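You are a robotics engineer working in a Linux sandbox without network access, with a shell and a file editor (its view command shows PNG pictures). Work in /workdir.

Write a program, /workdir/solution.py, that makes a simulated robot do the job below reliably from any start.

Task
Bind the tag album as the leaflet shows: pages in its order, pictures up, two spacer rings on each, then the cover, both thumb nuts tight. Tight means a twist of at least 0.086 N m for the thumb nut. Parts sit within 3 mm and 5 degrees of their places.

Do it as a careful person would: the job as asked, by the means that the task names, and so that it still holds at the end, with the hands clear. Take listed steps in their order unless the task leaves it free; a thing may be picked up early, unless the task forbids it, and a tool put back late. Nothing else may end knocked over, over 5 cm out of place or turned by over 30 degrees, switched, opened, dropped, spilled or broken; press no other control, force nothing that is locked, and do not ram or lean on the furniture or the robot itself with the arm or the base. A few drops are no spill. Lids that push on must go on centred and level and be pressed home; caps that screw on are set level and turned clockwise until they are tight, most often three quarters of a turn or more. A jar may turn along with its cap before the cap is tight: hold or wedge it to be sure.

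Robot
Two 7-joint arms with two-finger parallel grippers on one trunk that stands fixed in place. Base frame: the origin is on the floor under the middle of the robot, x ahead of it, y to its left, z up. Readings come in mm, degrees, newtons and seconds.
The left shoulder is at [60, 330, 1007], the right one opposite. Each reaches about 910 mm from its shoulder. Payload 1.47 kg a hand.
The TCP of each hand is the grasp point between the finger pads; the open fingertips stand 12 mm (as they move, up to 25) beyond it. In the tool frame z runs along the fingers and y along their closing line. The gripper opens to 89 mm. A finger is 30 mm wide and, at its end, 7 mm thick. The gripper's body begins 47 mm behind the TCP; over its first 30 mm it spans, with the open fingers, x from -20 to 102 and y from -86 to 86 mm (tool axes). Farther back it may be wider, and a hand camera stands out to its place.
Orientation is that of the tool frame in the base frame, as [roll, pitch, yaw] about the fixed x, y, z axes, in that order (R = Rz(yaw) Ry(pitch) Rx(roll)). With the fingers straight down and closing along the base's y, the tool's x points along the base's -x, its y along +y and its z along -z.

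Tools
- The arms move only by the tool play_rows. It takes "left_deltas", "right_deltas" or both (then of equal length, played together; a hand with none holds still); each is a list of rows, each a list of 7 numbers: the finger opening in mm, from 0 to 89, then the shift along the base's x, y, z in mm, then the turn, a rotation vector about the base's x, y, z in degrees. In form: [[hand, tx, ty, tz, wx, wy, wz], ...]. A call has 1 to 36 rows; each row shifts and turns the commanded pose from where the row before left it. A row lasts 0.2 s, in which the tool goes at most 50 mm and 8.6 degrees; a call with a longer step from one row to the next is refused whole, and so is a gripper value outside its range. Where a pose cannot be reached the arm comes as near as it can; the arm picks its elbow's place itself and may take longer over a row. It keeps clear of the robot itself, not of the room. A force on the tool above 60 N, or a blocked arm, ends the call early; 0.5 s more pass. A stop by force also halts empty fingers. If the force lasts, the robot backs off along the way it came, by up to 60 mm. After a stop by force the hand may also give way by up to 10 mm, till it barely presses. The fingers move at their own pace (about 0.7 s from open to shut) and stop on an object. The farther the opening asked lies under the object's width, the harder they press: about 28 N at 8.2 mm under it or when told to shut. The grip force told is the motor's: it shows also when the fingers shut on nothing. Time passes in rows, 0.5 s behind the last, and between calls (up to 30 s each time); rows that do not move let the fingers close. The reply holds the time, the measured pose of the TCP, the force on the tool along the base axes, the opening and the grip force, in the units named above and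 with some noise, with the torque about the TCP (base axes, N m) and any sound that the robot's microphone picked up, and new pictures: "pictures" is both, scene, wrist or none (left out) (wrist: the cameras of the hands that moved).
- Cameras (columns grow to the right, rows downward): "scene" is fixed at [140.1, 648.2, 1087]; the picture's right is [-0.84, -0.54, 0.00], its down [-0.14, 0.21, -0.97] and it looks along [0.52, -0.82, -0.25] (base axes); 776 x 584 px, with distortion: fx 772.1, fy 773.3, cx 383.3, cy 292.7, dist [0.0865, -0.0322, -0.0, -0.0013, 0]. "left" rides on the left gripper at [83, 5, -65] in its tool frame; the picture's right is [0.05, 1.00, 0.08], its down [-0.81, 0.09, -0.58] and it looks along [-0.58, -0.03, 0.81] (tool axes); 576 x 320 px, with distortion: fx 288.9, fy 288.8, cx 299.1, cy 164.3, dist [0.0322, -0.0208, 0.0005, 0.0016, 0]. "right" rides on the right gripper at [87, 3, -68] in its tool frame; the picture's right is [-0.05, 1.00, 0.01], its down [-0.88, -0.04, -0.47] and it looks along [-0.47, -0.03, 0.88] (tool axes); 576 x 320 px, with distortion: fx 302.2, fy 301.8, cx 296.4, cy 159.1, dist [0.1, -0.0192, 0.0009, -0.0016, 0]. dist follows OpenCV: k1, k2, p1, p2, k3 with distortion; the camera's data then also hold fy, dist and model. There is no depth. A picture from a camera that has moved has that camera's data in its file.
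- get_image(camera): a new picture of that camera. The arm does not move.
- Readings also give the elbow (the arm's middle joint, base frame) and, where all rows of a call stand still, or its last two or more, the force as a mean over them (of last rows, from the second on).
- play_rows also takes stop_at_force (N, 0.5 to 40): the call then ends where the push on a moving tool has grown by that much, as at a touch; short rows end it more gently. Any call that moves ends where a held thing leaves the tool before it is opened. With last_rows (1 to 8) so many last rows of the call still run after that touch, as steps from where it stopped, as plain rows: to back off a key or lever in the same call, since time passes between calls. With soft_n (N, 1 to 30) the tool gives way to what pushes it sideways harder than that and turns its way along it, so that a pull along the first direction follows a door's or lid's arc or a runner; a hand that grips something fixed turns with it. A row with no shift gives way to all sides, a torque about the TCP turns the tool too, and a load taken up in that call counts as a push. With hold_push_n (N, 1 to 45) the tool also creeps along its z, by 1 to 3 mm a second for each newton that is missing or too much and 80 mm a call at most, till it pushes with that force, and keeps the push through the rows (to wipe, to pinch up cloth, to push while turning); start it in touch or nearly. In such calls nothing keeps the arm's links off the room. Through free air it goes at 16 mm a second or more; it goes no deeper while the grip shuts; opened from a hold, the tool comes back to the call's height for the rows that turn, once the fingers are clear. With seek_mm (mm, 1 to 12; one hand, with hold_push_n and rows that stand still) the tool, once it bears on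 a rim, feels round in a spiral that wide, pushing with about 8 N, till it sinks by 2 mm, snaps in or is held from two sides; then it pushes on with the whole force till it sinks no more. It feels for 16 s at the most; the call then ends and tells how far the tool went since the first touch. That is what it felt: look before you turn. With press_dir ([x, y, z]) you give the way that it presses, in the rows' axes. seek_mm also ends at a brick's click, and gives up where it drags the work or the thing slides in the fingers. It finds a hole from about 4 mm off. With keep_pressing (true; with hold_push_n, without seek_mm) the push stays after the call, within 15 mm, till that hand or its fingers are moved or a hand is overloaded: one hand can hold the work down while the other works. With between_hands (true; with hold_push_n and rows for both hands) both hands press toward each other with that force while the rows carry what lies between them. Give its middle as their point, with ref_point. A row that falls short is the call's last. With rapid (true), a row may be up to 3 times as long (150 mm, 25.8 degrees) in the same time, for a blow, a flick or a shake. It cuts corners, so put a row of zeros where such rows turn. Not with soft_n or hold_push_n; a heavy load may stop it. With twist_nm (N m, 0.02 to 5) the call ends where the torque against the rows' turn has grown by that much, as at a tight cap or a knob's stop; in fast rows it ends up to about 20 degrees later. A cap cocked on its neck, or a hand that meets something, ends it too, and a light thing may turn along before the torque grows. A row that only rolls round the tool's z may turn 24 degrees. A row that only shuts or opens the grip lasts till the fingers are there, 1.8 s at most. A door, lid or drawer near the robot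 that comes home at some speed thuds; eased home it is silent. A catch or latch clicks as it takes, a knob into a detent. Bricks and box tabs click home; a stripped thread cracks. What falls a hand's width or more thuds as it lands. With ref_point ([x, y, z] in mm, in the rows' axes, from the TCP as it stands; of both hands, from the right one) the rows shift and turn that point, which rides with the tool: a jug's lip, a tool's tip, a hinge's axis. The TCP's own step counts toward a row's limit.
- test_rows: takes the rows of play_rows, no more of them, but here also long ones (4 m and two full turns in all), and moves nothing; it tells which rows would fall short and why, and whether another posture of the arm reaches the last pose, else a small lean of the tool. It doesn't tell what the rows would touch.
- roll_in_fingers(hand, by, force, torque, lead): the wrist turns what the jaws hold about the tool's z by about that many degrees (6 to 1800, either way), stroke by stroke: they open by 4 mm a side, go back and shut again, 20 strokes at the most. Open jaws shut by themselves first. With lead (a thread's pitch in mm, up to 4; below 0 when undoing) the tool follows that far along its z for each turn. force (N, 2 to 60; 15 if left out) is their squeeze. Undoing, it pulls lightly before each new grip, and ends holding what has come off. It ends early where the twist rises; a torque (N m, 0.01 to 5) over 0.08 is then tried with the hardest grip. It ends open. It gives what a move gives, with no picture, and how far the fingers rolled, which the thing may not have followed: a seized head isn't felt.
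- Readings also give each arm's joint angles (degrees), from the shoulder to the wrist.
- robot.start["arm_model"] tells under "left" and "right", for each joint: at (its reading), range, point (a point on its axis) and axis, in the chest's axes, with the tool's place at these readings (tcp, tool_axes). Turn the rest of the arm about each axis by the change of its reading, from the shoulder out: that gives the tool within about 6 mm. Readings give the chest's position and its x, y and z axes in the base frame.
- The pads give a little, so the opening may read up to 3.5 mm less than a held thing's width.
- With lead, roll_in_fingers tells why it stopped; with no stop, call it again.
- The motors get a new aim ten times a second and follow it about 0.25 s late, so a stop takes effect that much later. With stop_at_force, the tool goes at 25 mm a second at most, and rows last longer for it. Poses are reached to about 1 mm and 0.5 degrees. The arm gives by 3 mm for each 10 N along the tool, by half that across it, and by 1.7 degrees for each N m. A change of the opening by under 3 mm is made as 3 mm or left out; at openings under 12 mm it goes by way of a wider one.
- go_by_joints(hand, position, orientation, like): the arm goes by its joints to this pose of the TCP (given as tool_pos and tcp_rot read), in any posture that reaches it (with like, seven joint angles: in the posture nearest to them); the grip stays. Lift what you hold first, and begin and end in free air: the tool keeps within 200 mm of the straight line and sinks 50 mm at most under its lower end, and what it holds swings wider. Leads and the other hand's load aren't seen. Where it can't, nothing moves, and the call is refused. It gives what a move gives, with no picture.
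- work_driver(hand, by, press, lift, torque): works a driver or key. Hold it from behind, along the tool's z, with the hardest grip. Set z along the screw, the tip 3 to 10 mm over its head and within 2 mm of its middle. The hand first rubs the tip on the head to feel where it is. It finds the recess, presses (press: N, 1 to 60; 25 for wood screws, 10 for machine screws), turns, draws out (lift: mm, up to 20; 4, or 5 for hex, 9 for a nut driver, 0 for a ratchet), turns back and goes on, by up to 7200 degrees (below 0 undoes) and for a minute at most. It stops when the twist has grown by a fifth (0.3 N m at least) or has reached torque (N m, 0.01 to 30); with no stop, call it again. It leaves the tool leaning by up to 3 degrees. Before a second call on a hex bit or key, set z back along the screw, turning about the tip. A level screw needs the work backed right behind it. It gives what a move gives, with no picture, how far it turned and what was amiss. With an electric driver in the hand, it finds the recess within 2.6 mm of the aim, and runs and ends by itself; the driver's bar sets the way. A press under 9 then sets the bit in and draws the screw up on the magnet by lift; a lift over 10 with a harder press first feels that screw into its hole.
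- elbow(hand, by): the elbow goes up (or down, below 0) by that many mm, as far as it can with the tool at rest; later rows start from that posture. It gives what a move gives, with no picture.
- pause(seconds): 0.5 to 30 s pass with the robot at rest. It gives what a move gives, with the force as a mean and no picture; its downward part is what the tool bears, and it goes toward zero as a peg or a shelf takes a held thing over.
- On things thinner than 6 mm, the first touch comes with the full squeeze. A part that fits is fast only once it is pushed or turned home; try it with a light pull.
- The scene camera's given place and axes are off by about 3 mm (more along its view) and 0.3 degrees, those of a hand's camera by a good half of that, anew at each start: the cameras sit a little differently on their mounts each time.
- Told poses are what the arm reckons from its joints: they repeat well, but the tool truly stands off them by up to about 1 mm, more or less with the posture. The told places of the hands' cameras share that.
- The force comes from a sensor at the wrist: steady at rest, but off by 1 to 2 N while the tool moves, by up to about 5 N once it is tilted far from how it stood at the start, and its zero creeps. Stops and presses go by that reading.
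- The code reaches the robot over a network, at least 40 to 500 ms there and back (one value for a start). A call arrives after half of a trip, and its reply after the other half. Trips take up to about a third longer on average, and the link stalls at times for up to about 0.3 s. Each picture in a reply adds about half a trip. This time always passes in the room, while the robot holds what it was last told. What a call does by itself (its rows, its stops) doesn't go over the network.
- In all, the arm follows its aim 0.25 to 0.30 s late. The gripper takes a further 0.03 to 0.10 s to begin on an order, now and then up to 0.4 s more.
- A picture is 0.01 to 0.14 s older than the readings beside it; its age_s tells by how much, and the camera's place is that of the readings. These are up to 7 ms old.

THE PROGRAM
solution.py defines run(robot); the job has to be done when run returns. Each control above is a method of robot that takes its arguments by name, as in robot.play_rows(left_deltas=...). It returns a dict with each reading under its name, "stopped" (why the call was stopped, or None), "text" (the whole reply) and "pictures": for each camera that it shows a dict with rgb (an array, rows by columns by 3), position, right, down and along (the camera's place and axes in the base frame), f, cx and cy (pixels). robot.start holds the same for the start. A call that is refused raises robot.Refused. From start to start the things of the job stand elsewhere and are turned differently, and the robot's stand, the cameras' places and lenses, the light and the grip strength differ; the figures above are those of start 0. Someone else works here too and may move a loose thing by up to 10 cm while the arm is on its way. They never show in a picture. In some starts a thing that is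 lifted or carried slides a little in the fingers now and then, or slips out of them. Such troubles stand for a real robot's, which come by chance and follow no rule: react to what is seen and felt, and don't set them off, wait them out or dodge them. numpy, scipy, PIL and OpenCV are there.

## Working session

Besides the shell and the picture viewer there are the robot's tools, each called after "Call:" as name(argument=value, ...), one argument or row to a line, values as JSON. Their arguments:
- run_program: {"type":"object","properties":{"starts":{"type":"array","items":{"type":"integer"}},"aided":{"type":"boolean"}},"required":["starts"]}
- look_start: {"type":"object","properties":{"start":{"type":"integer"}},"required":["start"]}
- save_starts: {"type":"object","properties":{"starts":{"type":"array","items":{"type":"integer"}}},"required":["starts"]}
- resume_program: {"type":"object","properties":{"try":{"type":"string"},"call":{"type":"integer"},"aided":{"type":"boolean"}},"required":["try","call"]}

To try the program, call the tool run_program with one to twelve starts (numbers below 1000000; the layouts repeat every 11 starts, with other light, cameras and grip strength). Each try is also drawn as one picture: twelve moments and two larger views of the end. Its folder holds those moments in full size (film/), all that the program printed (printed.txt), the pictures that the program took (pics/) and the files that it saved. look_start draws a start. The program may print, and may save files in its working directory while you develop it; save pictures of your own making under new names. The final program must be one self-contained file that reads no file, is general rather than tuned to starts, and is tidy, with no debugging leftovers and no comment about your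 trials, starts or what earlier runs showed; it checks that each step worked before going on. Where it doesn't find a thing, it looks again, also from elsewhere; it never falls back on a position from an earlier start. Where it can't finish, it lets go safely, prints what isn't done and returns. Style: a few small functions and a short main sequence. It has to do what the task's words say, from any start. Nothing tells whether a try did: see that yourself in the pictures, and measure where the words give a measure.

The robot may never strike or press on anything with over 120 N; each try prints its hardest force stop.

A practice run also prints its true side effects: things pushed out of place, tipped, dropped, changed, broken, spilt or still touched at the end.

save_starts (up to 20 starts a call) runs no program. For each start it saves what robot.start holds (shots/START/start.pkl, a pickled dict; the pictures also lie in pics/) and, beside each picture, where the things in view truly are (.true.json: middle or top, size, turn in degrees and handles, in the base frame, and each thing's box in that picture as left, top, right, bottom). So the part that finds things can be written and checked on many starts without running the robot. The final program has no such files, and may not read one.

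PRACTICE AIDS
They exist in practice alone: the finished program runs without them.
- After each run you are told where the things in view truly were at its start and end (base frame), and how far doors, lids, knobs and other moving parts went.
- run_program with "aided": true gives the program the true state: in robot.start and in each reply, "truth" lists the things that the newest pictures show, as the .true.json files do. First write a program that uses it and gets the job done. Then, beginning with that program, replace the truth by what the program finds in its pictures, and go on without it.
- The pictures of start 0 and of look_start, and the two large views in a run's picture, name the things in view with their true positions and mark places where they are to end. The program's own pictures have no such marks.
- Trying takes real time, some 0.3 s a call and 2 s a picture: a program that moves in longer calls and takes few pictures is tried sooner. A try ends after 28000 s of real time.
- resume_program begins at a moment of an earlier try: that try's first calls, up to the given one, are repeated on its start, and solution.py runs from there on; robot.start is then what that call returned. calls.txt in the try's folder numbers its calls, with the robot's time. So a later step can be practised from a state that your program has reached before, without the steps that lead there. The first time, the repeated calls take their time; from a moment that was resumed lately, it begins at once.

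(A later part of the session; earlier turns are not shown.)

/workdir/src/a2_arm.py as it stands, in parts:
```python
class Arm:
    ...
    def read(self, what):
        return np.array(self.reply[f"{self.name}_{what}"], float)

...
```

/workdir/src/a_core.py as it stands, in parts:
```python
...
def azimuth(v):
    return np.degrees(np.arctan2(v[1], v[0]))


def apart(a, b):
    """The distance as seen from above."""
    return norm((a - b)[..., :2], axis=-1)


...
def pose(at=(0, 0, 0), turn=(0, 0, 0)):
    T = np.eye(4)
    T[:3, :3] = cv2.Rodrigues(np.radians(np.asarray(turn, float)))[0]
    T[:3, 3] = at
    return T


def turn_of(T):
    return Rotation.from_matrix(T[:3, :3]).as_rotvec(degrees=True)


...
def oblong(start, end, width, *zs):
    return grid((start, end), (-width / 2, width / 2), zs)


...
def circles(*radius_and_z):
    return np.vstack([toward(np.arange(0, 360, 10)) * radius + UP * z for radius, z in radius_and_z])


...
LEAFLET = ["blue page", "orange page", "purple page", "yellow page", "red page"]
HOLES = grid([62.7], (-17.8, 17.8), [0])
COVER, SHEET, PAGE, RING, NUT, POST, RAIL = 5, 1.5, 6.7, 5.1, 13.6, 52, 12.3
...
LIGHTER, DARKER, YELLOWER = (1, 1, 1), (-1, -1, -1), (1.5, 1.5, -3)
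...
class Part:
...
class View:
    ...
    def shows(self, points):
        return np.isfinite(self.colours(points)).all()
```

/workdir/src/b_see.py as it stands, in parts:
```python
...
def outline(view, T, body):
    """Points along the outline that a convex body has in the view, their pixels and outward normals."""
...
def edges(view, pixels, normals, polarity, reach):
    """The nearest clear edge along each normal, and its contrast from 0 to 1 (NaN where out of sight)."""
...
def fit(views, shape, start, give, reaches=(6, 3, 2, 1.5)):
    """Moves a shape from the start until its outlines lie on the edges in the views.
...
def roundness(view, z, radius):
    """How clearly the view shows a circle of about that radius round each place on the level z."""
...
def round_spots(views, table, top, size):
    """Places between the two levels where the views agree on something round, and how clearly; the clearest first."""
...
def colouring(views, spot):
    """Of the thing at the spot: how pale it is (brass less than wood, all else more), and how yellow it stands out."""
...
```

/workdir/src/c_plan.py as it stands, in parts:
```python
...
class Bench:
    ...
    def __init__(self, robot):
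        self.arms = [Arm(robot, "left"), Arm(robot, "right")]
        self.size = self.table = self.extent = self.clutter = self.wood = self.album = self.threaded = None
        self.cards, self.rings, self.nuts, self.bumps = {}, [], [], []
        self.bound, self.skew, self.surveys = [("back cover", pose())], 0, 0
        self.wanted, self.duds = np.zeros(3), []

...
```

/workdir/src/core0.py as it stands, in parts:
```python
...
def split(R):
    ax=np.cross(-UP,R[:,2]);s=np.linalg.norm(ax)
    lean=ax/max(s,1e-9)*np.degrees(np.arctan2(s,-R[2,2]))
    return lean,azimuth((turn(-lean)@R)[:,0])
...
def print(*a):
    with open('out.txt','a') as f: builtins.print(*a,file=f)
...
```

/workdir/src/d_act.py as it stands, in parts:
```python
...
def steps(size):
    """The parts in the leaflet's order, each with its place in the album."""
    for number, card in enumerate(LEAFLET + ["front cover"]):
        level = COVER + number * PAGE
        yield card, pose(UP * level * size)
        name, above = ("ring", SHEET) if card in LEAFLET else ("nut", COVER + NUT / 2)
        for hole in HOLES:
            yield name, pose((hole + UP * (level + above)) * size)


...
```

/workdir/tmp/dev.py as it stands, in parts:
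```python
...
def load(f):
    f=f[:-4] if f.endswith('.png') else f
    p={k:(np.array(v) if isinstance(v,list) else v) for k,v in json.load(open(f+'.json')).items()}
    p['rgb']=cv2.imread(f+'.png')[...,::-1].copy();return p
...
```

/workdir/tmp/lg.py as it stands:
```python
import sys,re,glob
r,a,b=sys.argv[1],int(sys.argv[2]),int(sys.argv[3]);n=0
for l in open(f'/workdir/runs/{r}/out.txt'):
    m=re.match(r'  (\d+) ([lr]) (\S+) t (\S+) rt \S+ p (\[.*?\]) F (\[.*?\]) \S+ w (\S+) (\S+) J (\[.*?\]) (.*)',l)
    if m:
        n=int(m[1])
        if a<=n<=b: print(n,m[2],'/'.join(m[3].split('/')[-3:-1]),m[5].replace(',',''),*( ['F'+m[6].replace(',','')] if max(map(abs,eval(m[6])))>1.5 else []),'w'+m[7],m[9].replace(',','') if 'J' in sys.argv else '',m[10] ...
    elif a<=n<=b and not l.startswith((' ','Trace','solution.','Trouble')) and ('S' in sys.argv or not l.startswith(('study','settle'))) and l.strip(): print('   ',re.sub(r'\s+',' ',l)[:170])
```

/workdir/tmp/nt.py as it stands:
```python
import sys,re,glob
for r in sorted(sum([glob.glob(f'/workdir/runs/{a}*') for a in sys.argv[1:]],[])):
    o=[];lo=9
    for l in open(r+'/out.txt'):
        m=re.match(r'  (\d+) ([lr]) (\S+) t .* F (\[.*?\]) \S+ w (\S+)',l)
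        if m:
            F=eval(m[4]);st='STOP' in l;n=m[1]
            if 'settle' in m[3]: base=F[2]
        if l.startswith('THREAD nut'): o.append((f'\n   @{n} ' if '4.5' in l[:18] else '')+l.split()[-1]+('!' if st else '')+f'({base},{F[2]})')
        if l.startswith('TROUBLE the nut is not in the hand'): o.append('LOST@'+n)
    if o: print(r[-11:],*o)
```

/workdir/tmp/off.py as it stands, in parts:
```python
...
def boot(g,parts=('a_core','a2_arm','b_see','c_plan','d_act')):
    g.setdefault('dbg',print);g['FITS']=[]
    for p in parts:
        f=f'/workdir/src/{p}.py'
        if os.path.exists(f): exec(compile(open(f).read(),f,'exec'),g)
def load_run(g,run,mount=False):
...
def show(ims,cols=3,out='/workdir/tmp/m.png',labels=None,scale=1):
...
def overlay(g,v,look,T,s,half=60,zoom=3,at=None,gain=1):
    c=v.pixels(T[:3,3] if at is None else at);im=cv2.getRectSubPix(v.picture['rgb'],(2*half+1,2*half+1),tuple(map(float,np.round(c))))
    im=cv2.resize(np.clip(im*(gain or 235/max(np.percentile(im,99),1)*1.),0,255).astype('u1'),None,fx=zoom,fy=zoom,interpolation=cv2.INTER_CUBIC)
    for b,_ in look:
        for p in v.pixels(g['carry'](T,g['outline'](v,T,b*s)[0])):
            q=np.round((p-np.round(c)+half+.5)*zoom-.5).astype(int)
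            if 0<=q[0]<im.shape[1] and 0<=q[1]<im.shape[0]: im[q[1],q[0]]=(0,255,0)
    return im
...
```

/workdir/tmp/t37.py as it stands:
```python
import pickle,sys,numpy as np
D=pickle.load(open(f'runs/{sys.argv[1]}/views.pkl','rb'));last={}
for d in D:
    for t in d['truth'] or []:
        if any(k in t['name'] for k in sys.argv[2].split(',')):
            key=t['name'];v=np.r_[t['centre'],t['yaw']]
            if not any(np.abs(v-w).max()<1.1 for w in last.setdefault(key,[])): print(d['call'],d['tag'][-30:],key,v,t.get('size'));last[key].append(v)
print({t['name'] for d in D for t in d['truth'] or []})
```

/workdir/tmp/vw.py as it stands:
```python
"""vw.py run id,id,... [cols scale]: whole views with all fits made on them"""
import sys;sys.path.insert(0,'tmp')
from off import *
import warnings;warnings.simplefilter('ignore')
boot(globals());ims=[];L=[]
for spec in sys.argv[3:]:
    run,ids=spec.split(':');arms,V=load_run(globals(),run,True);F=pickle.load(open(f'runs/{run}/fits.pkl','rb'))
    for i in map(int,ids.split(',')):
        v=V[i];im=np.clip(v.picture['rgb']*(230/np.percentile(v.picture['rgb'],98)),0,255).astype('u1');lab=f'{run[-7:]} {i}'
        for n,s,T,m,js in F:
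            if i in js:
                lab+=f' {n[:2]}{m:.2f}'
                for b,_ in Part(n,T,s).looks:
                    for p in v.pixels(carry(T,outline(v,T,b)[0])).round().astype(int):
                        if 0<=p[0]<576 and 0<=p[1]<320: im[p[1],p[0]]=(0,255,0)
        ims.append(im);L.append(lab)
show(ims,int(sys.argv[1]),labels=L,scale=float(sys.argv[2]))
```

```bash
cd /workdir; cat > tmp/t43.py <<'E'
import sys,re;sys.path.insert(0,'tmp')
from off import *
import warnings;warnings.simplefilter('ignore')
boot(globals());dbg=lambda *a:0
for st in sys.argv[1:]:
    run='022_start'+st;arms,V=load_run(globals(),run,True);F=pickle.load(open(f'runs/{run}/fits.pkl','rb'))
    H=[float(re.search(r'\] (\S+) \[[^\[]*$',l)[1]) for l in open(f'runs/{run}/out.txt') if l.startswith('posts')]
    G=[f for f in F if len(f[4])==2 and 'aim_at' in V[f[4][0]].tag and f[3]>=.55]
    rows=[]
    for (n,s,T,m,js),h in zip(G,H):
        lvl=0 if n=='back cover' else COVER+(LEAFLET+['front cover']).index(n)*PAGE
        A=T@pose((62.7*s,0,-lvl*s));post=circles((2,lvl+PAGE),(2,POST-3),(1.3,POST))
        B,mm,_=fit([V[j] for j in js],[((post+hole*(0,1,0))*s,None) for hole in HOLES],A,(1,1,.5,0,0,4),(3,2,1.5,1.5))
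        rows.append((h-H[0],azimuth(T[:3,0])-H[0],azimuth(B[:3,0])-H[0],mm))
    for k,l in enumerate(('chain','top  ','posts')): print(st,l,' '.join(f'{r[k]:4.1f}' for r in rows))
E
python tmp/t43.py 11 7 13 15 17 19 20 21
```

```text
11 chain  0.0  0.0  0.0 -0.1 -0.2 -0.1 -0.3 -0.3 -1.6 -1.2 -1.2 -1.2 -1.3 -1.2 -1.3 -1.2 -1.4 -0.9
11 top    0.0 -0.1 -0.1 -0.3  0.1  0.2 -0.0 -0.2 -1.6 -1.1 -1.4 -1.4 -1.5 -1.0 -1.1 -1.0 -1.5 -1.0
11 posts -0.1 -1.3 -0.6 -0.5 -0.7  0.3 -0.1 -1.0 -1.1 -0.4 -1.1 -0.7  0.9 -2.0 -2.0 -0.3 -1.5 -0.4
7 chain  0.0 -0.1 -0.2 -0.2 -0.2 -0.2 -0.3 -0.3 -0.3 -0.1 -0.1 -0.1 -0.1 -0.1 -0.3 -0.5 -0.5 -1.2
7 top    0.0 -0.0 -0.1 -0.0 -0.7 -0.6 -0.8  0.2  0.3  0.5 -0.2 -0.3 -0.3  0.2  0.0 -0.2 -0.6 -1.2
7 posts -0.5 -0.1 -1.1  0.5 -0.9 -0.7 -0.9 -0.8 -0.5  0.1  0.3 -1.2  0.8 -0.6 -0.1  0.6 -0.2 -3.3
13 chain  0.0 -0.1  0.1  0.8  0.7  0.7  0.9  1.1  0.9  1.0  0.9  0.9  0.9  0.9  0.8  1.0  0.9  0.5
13 top    0.0  0.0  0.2  0.9  0.8  0.8  1.0  0.6  0.4  0.5  1.0  1.0  1.1  0.9  0.8  1.0  0.9  0.5
13 posts  0.4 -1.1 -0.5  0.2  1.1 -0.2  1.1  0.2 -0.2  0.6  1.5  1.0  1.3  1.5 -0.7  1.4  0.8  1.4
15 chain  0.0 -0.2  0.0 -0.4 -0.4 -0.3 -0.3 -0.3 -0.1  0.1 -0.2 -0.1  0.3 -0.0  0.1 -0.1 -0.1 -0.2
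15 top    0.0 -0.3 -0.1 -0.5 -0.4 -0.4 -0.4 -0.1  0.1  0.2 -0.3 -0.2  0.2 -0.1  0.0 -0.2  0.2  0.0
15 posts -0.2  0.5  1.4 -0.5  0.3 -0.5 -1.0 -1.8  0.6  0.8 -0.4 -0.6 -0.1 -0.0  1.4 -0.3  1.6  1.0
17 chain  0.0  0.0 -0.0  0.2  0.1  0.0  0.2  0.2  0.1  0.2  0.2  0.4  0.6  0.5  0.7  0.7  0.5 -0.4
17 top    0.0  0.0  0.0  0.2  0.1  0.1  0.2 -0.1 -0.2 -0.1  0.2  0.4  0.6  0.3  0.5  0.5  0.4 -0.5
17 posts  0.8 -0.0  0.2  0.0 -0.7 -0.3 -0.5 -1.3  0.2 -0.1 -0.2 -0.1  0.7  0.6  0.4  0.8 -0.3 -1.4
19 chain  0.0 -0.2 -0.2  0.0  0.0  0.0  0.1  0.0 -0.1  0.4 -0.1 -0.1  0.1 -0.1 -0.1  0.1 -0.0 -0.5
19 top    0.0 -0.3 -0.3 -0.0 -0.3 -0.3 -0.2 -0.1 -0.3  0.2 -0.5 -0.5 -0.3 -0.6 -0.6 -0.3  0.1 -0.3
19 posts -0.1 -0.6 -0.5 -0.3 -0.6 -0.4 -0.4 -0.4 -0.5 -0.2  0.5  1.1 -0.4  0.3 -0.9 -2.4 -0.3  1.0
20 chain  0.0 -0.0 -0.1  0.1  0.0 -0.2  0.0 -0.3 -0.4 -0.1 -0.2 -0.2  0.3  0.2 -0.1  0.7  0.6  0.0
20 top    0.0  0.5  0.4  0.6 -0.0 -0.3 -0.0 -0.3 -0.3 -0.1 -0.2 -0.2  0.4  0.2 -0.1  0.7  0.6  0.0
20 posts -0.6  0.0  0.0 -0.8  0.6 -0.4 -0.5  0.2  1.1  0.4  0.9 -0.1  0.8  0.7  0.0  1.4 -0.1 -0.2
21 chain  0.0  0.0 -0.1  0.0 -0.0 -0.3 -0.0 -0.2 -0.0  0.2 -0.0 -0.0  0.2  0.2  0.0  0.5  0.5  0.2
21 top    0.0  0.1 -0.0  0.1  0.2 -0.0  0.2  0.4  0.5  0.7  0.0  0.0  0.2  0.3  0.1  0.6 -0.0 -0.4
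21 posts  0.3  1.2  0.6  0.0  0.2 -0.2  0.2 -0.0 -0.2  0.6  0.2  1.7  0.1  0.9 -0.1 -1.4 -0.8  0.3
```

```bash
cd /workdir; cat > tmp/t44.py <<'E'
import sys,re;sys.path.insert(0,'tmp')
from off import *
import warnings;warnings.simplefilter('ignore')
boot(globals());dbg=lambda *a:0
for run in sorted(glob.glob('/workdir/runs/'+sys.argv[1]+'*')):
    arms,V=load_run(globals(),run,True);F=pickle.load(open(f'{run}/fits.pkl','rb'))
    B=[f for f in F if f[0]=='back cover'][0];C=[f for f in F if f[0]=='front cover' and 'on_posts' in V[f[4][0]].tag]
    if not C: continue
    s,T=C[-1][1:3];out=[]
    for n,_,N,m,js in F:
        if js[0]>=C[-1][4][0] and 'on_posts' in V[js[0]].tag:
            look=Part('front cover',T,s).looks+[(oblong(-79.2,79.2,55.3,COVER)*s,None)]
            T,mm,_=fit([V[j] for j in js],look[:1],T,(3,3,.5,0,0,3),(9,5,3,2,1.5))
            o=inv(B[2])@T;out.append(f'{n[0]}({o[0,3]:.1f},{o[1,3]:.1f},{azimuth(o[:3,0]):.1f}°)'+(f'z{(inv(T)@N)[2,3]-(COVER+NUT/2)*s:.1f}/{m:.2f}' if n=='nut' else '')+('?' if mm<.8 else ''))
    print(run[-2:],*out)
E
python tmp/t44.py 022
```

```text
022_start11 
   @451 3.2!(-1.2,-0.4) -0.3!(-1.2,-0.3) 
   @582 2.8!(-1.1,-0.3) -0.5!(-1.6,-0.4)
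022_start13 LOST@524 
   @577 4.4!(0.0,0.5) 1.6!(0.0,0.7) 
   @695 4.2!(-0.2,0.5) 1.3!(-0.1,0.7)
022_start14 
   @554 1.9!(0.0,0.7) -0.7!(-0.5,0.5) 
   @664 3.0!(-0.5,0.4) 0.8!(-0.4,0.5)
022_start15 
   @443 3.8!(0.6,1.6) 1.0!(0.5,1.4) 
   @570 2.4!(-0.6,0.2) 1.7!(-0.9,-0.8) -0.2!(-0.8,0.0)
022_start16 
   @566 1.3!(0.0,1.2) -0.8!(0.2,1.5) 
   @706 1.9!(0.1,0.9) -0.1!(0.0,0.8)
022_start17 
   @432 3.7!(0.3,1.5) 1.1!(0.2,0.9) 
   @555 3.6!(0.4,1.4) 0.8!(0.5,1.1)
022_start19 
   @517 3.1!(-0.3,0.9) 0.7!(-0.4,-0.1) 
   @627 0.6!(-0.8,0.1) -1.8!(-0.6,-0.3)
022_start20 
   @433 3.2!(-0.3,0.8) 0.2!(-0.2,-0.4) 
   @558 2.6!(-0.2,0.5) -0.5!(-0.3,-0.1)
022_start21 
   @602 3.6!(1.2,1.9) 2.2!(1.2,1.4) 
   @715 2.9!(1.9,2.6) 1.1!(1.8,2.0)
/022_start7 LOST@483 
   @530 4.7!(-0.4,0.6) 2.6!(-0.5,0.4) 
   @646 4.1!(-0.2,1.0) 2.2!(-0.2,0.7)
11 f(0.8,3.3,-1.3°) n(0.7,2.1,-2.2°)z3.8/0.83 n(2.3,2.5,-1.4°)z-0.7/0.71 n(3.8,2.4,-1.1°)z3.5/0.89 n(3.7,3.3,-1.8°)z-1.2/0.78
13 f(0.8,1.6,1.0°) n(-0.4,1.4,0.8°)z5.0/0.80 n(-1.9,2.4,0.7°)z0.7/0.79 n(-2.0,2.3,0.1°)z4.8/0.81 n(-2.1,3.2,-0.9°)z0.6/0.67
14 f(-0.2,1.3,0.3°) n(-0.8,0.2,0.1°)z8.3/0.74 n(-0.8,0.9,0.2°)z1.9/0.82 n(-1.1,1.4,0.4°)z6.8/0.83 n(-1.0,4.6,1.9°)z1.3/0.80 n(-1.2,4.7,1.9°)z1.4/0.75 n(-1.9,5.3,1.6°)z1.2/0.79
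15 f(0.3,1.1,0.2°) n(0.8,0.7,0.8°)z5.0/0.84 n(1.3,0.6,0.2°)z0.2/0.82 n(0.8,-1.2,0.3°)z4.9/0.86? n(1.5,0.5,-0.1°)z-0.3/0.83?
16 f(1.2,3.9,0.5°) n(1.1,3.2,0.1°)z4.9/0.82 n(1.2,2.5,1.8°)z-0.9/0.72 n(2.2,2.6,1.7°)z3.2/0.82 n(4.3,6.7,1.9°)z-4.8/0.74 n(4.3,6.9,1.4°)z-2.7/0.79 n(5.3,7.6,1.4°)z-2.4/0.75
17 f(1.6,1.1,0.6°) n(1.2,-0.1,-0.0°)z3.9/0.71 n(1.2,-0.1,-0.6°)z-0.1/0.75 n(1.7,-1.2,0.0°)z3.0/0.71? n(1.5,0.8,-0.3°)z-1.5/0.64?
19 f(2.0,-0.0,0.2°) n(1.6,1.0,0.4°)z7.6/0.78 n(1.6,1.3,-0.2°)z2.2/0.70 n(2.0,0.3,-0.3°)z3.7/0.69? n(2.4,1.2,-1.0°)z-0.9/0.62?
20 f(-0.1,-0.2,0.6°) n(-0.3,-0.3,0.2°)z4.2/0.73 n(2.0,0.9,-0.0°)z-0.5/0.74 n(2.2,-0.6,-0.2°)z2.1/0.60 n(1.7,0.5,-0.8°)z-0.4/0.66
21 f(1.6,0.8,-0.0°) n(0.8,0.8,-0.4°)z5.3/0.73 n(1.0,1.0,-0.7°)z-1.0/0.75 n(1.1,0.9,-0.4°)z5.3/0.80 n(1.0,1.3,-0.7°)z-1.6/0.76
t7 f(0.3,1.1,-0.6°) n(-1.3,1.7,-0.7°)z6.4/0.90 n(-0.8,2.5,-1.4°)z1.0/0.78 n(0.5,1.3,-1.4°)z6.4/0.80 n(-0.1,3.1,-1.5°)z-0.3/0.79
```

```bash
cd /workdir; python tmp/lg.py 022_start12 236 269 | grep -v "settle\|rise"; python tmp/vw.py 2 1.3 022_start12:98,99,100,101 && echo ok
```

```text
236 l study/look [636.9 139.2 856.0] w24.8  
    refit ring 0.87 [ 0.25 -0.96 -0.83] [-0. 0. 0.] [87, 88] [698.81 91.69 774.17] 
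    BOUND ring [-0.98 -0.24 -0.81] [-0. 0. 0.] 
    plan yellow page [755. 315. 750.] left 0.5 [0.2 0. 0.3 0. ] G [ 0. -0. 19.] [20. -0.] 180 post [ 25. 79. 101.] [24. 75. 74.] gap 6.6 20.3 tilt 1 
237 l study/look [665.3 269.6 859.1] w66.0  
238 l study/look [749.8 335.7 858.8] w66.0  
    refit yellow page 0.97 [ 0.14 0.16 -0.5 ] [-0.14 0.28 0.03] [89, 90] [754.79 315.14 749.11] 
242 l reach/feel [754.6 314.8 768.2] w66.0  
243 l take/grasp [754.6 314.8 768.3] w56.8  
244 l fetch/take [753.9 314.9 783.0] w56.8  
245 l study/look [631.2 116.0 858.1] w56.8  
246 l study/look [603.1 57.8 857.9] w56.8  
    refit yellow page 1.0 [-0.33 -0.1 -0.08] [ 0. 0.08 -0.05] [92] [602.54 57.68 838.62] 
    refit purple page 1.0 [ 0.27 -0.05 -0.67] [-1.03 0.29 0.56] [91, 92] [717.88 26.38 771.4 ] 
    posts 0.5538060043797348 [-0.54 -0.31 -0. ] [716.82 92.29 808.02] 91.3794343118931 [-0.35 -0.68] 
252 l probe/feel [718.9 25.9 818.9] w56.8  
253 l probe/look [718.9 25.9 819.3] w56.8  
    refit yellow page 0.99 [ 0.07 -0.48 0.16] [-0.12 -0.15 0.07] [93] [718.77 25.2 800.18] 
    THREAD yellow page 0 -0.9 
    lower 22.18213523096324 19.32558271739242 [-0.31 -0.29 21.64] 
254 l lower_home/feel [718.8 25.7 799.8] w56.8  
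255 l lower_home/release [718.8 25.7 799.8] w66.0  
258 l study/look [706.1 13.4 853.9] w66.0  
259 l study/look [725.1 69.2 853.6] w66.0  
    refit yellow page 1.0 [-0.02 -0.53 0.61] [0.22 0.75 0.04] [94, 95] [718.59 25.23 779.15] 
    BOUND yellow page [-0.52 0.03 0.61] [0.22 0.75 0.04] 
    plan ring [584. -25. 753.] left 0.0 [0. 0. 0. 0.] G [ 0. 0. 24.] [5. 0.] 0 post [108. 58. 37.] [26. 76. 5.] gap 4.5 15.8 tilt 0 
260 l study/look [565.8 25.8 850.9] w25.8  
261 l study/look [518.5 -71.2 850.5] w25.8  
    refit ring 0.93 [ 0.07 -0.99 0.13] [0. 0. 0.] [96, 97] [584.09 -26.15 753.27] 
265 l reach/feel [583.9 -25.6 776.5] w25.8  
266 l take/grasp [583.9 -25.6 776.8] w16.3  
267 l fetch/take [583.8 -25.9 792.3] w16.3  
268 l study/look [661.7 31.0 856.1] w16.3  
269 l study/look [682.8 109.8 856.3] w16.3  
    refit yellow page 0.79 [ 1.08 -6.32 2.65] [-2.97 -0.7 -0.02] [98, 99] [719.67 18.91 781.8 ] 
    posts 0.288620341907848 [-0.06 -0.1 -0.04] [716.58 85.37 811.14] 91.37224934605906 [-3.1 -0.7] 
ok
```

View /workdir/tmp/m.png

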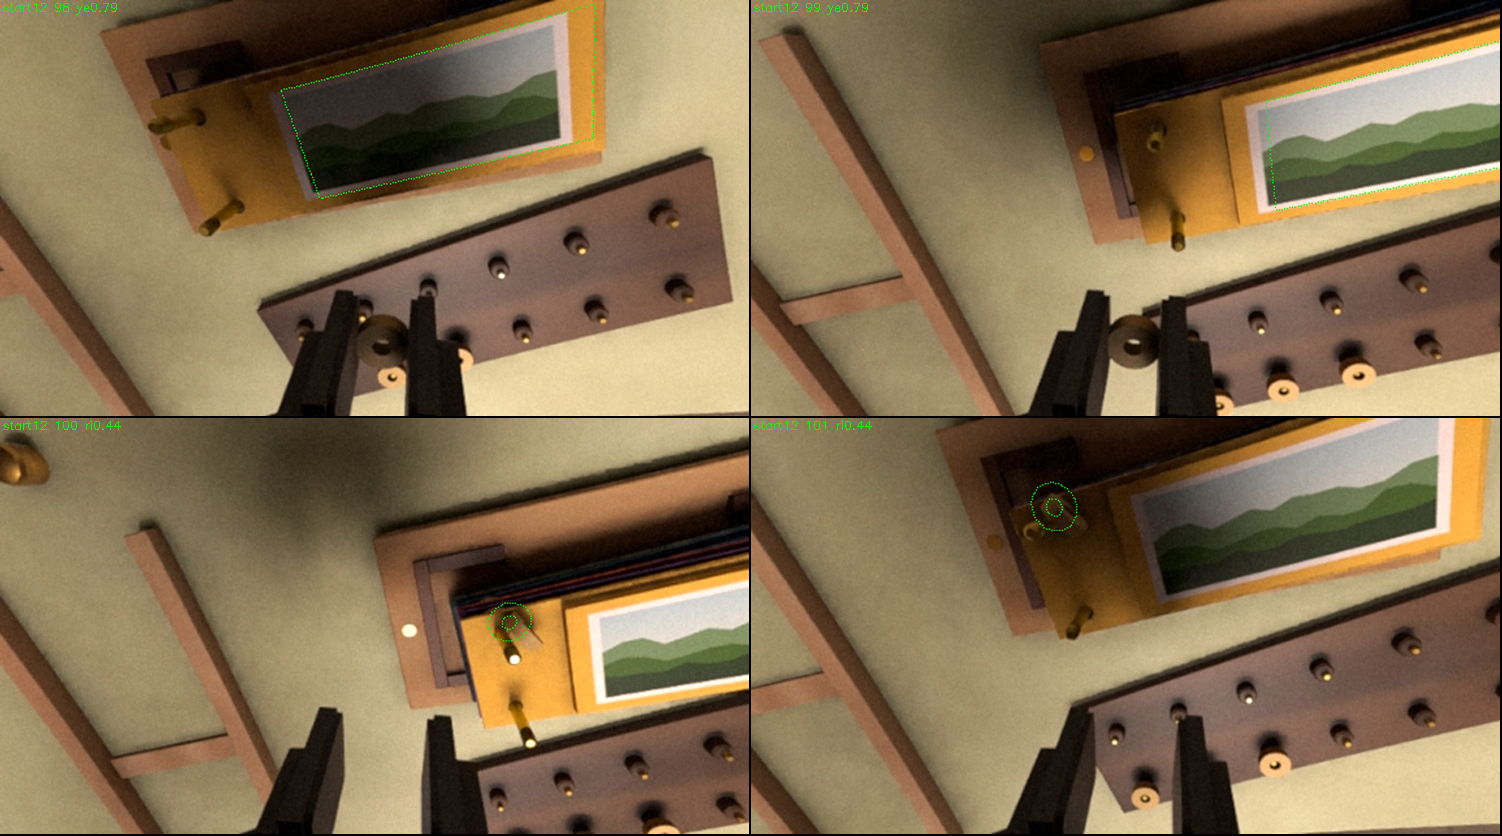

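```bash
cd /workdir; mv tmp/nt.py tmp/nutp.py; python tmp/t37.py 022_start12 "yellow" | cut -c1-110 | tail -9
```

```text
0  yellow page [755. 315. 753.  88.] [165.0, 57.0, 7.0]
245 thread/aim_at_posts/study/look yellow page [631. 116. 843. -89.] [165.0, 57.0, 7.0]
246 thread/aim_at_posts/study/look yellow page [603.  58. 843. -89.] [165.0, 57.0, 7.0]
253 fetch/thread/probe/look yellow page [719.  25. 804. -89.] [165.0, 57.0, 7.0]
258 on_posts/examine/study/look yellow page [719.  26. 784. -89.] [165.0, 57.0, 7.0]
282 on_posts/examine/study/look yellow page [716.  22. 783. -87.] [165.0, 57.0, 7.0]
377 fetch/thread/probe/look yellow page [715.  20. 783. -86.] [165.0, 57.0, 7.0]
{'spacer ring', 'front cover', 'red page', 'yellow page', 'blue page', 'orange page', 'purple page'}
```

```bash
cd /workdir; cat > tmp/t45.py <<'E'
import sys,re;sys.path.insert(0,'tmp')
from off import *
import warnings;warnings.simplefilter('ignore')
boot(globals())
run='022_start12';arms,V=load_run(globals(),run,True);F=pickle.load(open(f'runs/{run}/fits.pkl','rb'))
n,s,T,m,js=[f for f in F if f[4]==[94,95]][0]
p=Part(n,T,s);views=[V[98],V[99]]
for by in (0,-7,7):
  for reaches in ((5,3,2,1.5),(14,9,5,3,2,1.5),(3,2,1.5),(1.5,)):
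    U,m,_=fit(views,p.looks,T@pose((by,0,0)),[4,4,4,3,3,3],reaches);print(by,reaches,round(m,2),(inv(T)@U)[:3,3],turn_of(inv(T)@U))
ims=[]
for v in views:
    im=cv2.resize(v.picture['rgb'],None,fx=2.5,fy=2.5,interpolation=cv2.INTER_CUBIC)
    pts,px,nr=outline(v,T,p.looks[0][0]);f,c=edges(v,px,nr,LIGHTER,5)
    for a,b,cc in zip(px,f,c):
        cv2.circle(im,tuple(np.int32((a+.5)*2.5)),1,(0,255,0),-1)
        if cc>0: cv2.circle(im,tuple(np.int32((b+.5)*2.5)),1,(255,0,int(255*(1-cc))),-1)
    ims.append(im[:480,400:])
show(ims,1)
E
python tmp/t45.py
```

```text
0 (5, 3, 2, 1.5) 0.76 [ 0.21 -0.3   0.62] [-0.28 -0.95  0.14]
0 (14, 9, 5, 3, 2, 1.5) 0.76 [ 0.2  -0.3   0.61] [-0.26 -0.95  0.14]
0 (3, 2, 1.5) 0.75 [ 0.19 -0.29  0.6 ] [-0.21 -0.97  0.14]
0 (1.5,) 0.79 [ 0.2  -0.28  0.58] [-0.21 -0.94  0.15]
-7 (5, 3, 2, 1.5) 0.79 [-6.35 -0.93  2.64] [-2.97 -0.7  -0.02]
-7 (14, 9, 5, 3, 2, 1.5) 0.75 [ 0.18 -0.29  0.57] [-0.22 -0.95  0.15]
-7 (3, 2, 1.5) 0.79 [-6.37 -0.93  2.64] [-2.96 -0.74 -0.03]
-7 (1.5,) 0.76 [-6.47 -0.91  2.53] [-2.96 -0.85 -0.02]
7 (5, 3, 2, 1.5) 0.77 [ 7.96 -0.97  2.89] [-3.1  -0.56 -0.03]
7 (14, 9, 5, 3, 2, 1.5) 0.44 [ 4.77  2.11 -8.08] [2.52 8.03 1.96]
7 (3, 2, 1.5) 0.77 [ 7.97 -0.97  2.9 ] [-3.11 -0.56 -0.02]
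7 (1.5,) 0.77 [ 7.9  -0.92  2.69] [-3.05 -0.36  0.02]
```

View /workdir/tmp/m.png

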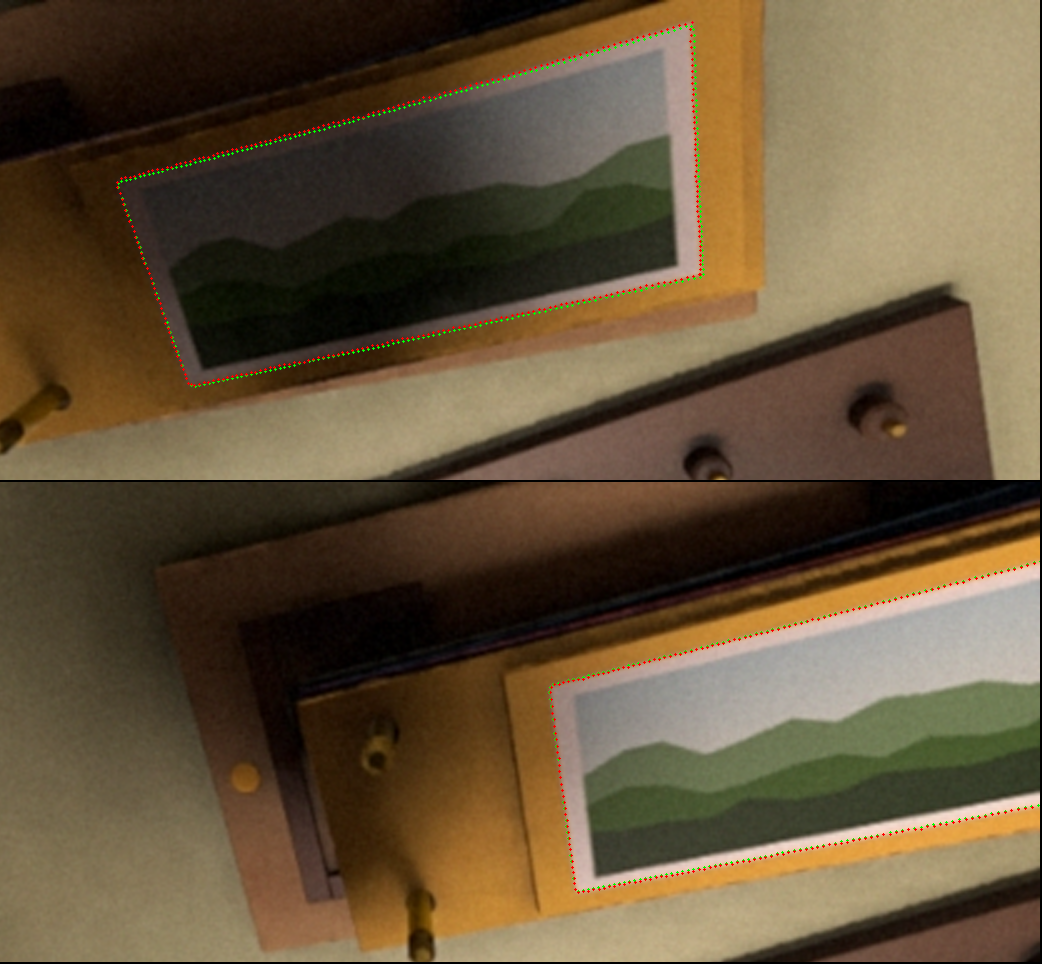

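```bash
cd /workdir; cat > tmp/t46.py <<'E'
"""t46.py run call x y z : crops + scores of the first survey after that call"""
import sys,re;sys.path.insert(0,'tmp')
from off import *
import warnings;warnings.simplefilter('ignore')
boot(globals())
run=sys.argv[1];c=int(sys.argv[2]);p=np.array(sys.argv[3:6],float)
arms,V=load_run(globals(),run,True);F=pickle.load(open(f'runs/{run}/fits.pkl','rb'));s=F[0][1]
i=[v.id for v in V if v.call>c and 'survey' in v.tag][0];S=[]
while i<len(V) and 'survey' in V[i].tag: S.append(V[i]);i+=1
ims=[];L=[]
for v in sorted(S,key=lambda v:norm(v.eye-p)):
    if v.shows(p+circles((9,0))) and len(ims)<8:
        sc,pl=roundness(v,p[2],8.4*s);d=norm(pl-p,axis=2)<3
        ims.append(overlay(globals(),v,[],pose(p),1,half=30,zoom=3,gain=0));L.append(f'{v.id} {sc[d].max():.2f}')
show(ims,8,labels=L)
tb=float(re.search(r'stock \S+ (\S+)',open(f'runs/{run}/out.txt').read())[1])
sp=round_spots(S,tb,p[2]+22,s)
print([(q.round(),round(c,2),np.round(colouring(S,q),2)) for q,c in sp if apart(q,p)<25 or c>.75][:8])
E
python tmp/t46.py 022_start12 283 737.5 73 787
```

```text
[(array([569.,  52., 755.]), np.float64(0.91), array([0.75, 0.24])), (array([562.,  90., 758.]), np.float64(0.9), array([0.73, 0.27])), (array([576.,  11., 755.]), np.float64(0.89), array([0.76, 0.21]))]
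```

View /workdir/tmp/m.png

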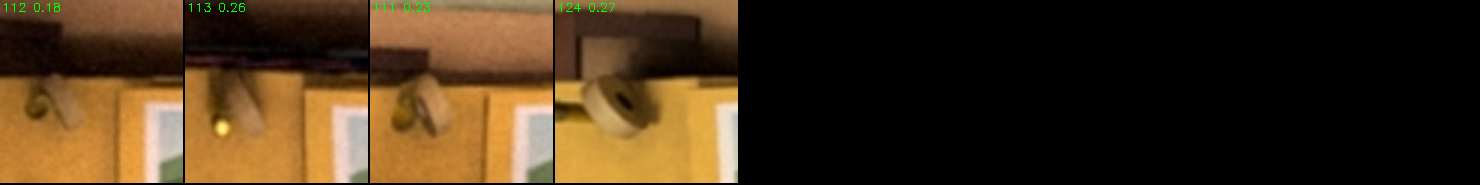

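```bash
cd /workdir; cat > tmp/rp.py <<'E'
import sys,re,glob,numpy as np
A=[];M=[]
for r in sorted(sum([glob.glob(f'/workdir/runs/{a}*') for a in sys.argv[1:]],[])):
    seq=[];o=[]
    for l in open(r+'/out.txt'):
        if re.match(r'  \d+ [lr] ',l):
            st='!' if 'STOP' in l else '';n=l.split()[0]
            if 'lower_home/feel' in l or 'lower_home/release/play' in l:
                if len(seq)>1 or seq and ('!' in seq[0] or st): o.append(f'{name}@{n}[m{m:.2f}]'+','.join(seq)+('/L!' if st else ''))
                elif seq and name=='ri': A.append(float(seq[0]))
                seq=[]
        if l.startswith('posts'): m=float(l.split()[1]);M.append(m)
        if l.startswith('THREAD') and 'nut' not in l: name=l.split()[1][:2];seq.append(l.split()[-1]+st)
    print(r[-2:],*o)
print(np.percentile(A,[0,5,50,95,100]),np.percentile(M,[0,1,2,5,50]).round(2))
E
python tmp/rp.py 022
```

```text
11 ri@222[m0.48]-3.4/L! ye@273[m0.49]6.3,-0.4 fr@429[m0.47]4.4,5.5,4.7,-1.6
12 bl@51[m0.69]-1.0/L! ri@93[m0.62]-2.7/L! ri@165[m0.61]-2.5/L! pu@186[m0.45]-0.8/L! ri@278[m0.29]-0.8!,-1.2!/L! ri@334[m0.53]-3.8/L!
13
14 bl@81[m0.69]6.4,5.2,-0.7 or@153[m0.72]3.9,-1.2 ri@289[m0.59]4.5!,-2.1/L! re@408[m0.52]4.8,-1.0 fr@530[m0.56]4.8,-0.9
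15 bl@77[m0.70]6.6,4.6,-0.9 ye@280[m0.57]-1.2/L! ri@369[m0.49]-1.5/L! fr@417[m0.59]-1.2/L!
16 ri@71[m0.65]-2.2/L! ye@397[m0.55]6.2,-0.7 ri@446[m0.54]-2.7/L! re@471[m0.57]-0.4/L!
17 ri@175[m0.71]-2.1/L! ri@255[m0.67]2.8!,4.2!,-3.1
19 bl@82[m0.64]7.0,5.9,1.2/L! ri@107[m0.61]1.3!,-3.5 or@156[m0.63]5.6,-1.5/L! ri@201[m0.55]4.4!,-3.2/L! pu@236[m0.68]6.2,6.6,-0.4 ri@337[m0.44]2.8!,2.8!,-3.3 ri@366[m0.52]3.7!,4.5!,-2.6 re@395[m0.60]5.6,-0.8/L!
20 ri@103[m0.64]4.0!,3.7!,-3.2
21 bl@61[m0.58]7.2,6.1,-0.5 ri@181[m0.59]4.0!,-2.7/L! pu@201[m0.68]0.0/L! ri@301[m0.53]2.3!,-2.8 ri@328[m0.49]3.8!,-2.1!/L! ri@418[m0.55]4.3!,-3.2 ri@439[m0.56]-2.6/L!
t7 bl@113[m0.67]6.0,6.8,-0.1 or@182[m0.63]-1.0/L! ri@222[m0.51]-2.1!/L! pu@249[m0.49]7.1,0.6/L! ri@290[m0.50]-2.3/L! ye@318[m0.54]8.6,-0.6/L! ri@368[m0.44]4.5!,5.0!,-3.8 ri@417[m0.41]-2.0/L! ri@440[m0.43]-2.2!
[-4.3 -4.2 -3.4 -2.7 -2.5] [0.29 0.32 0.35 0.39 0.55]
```

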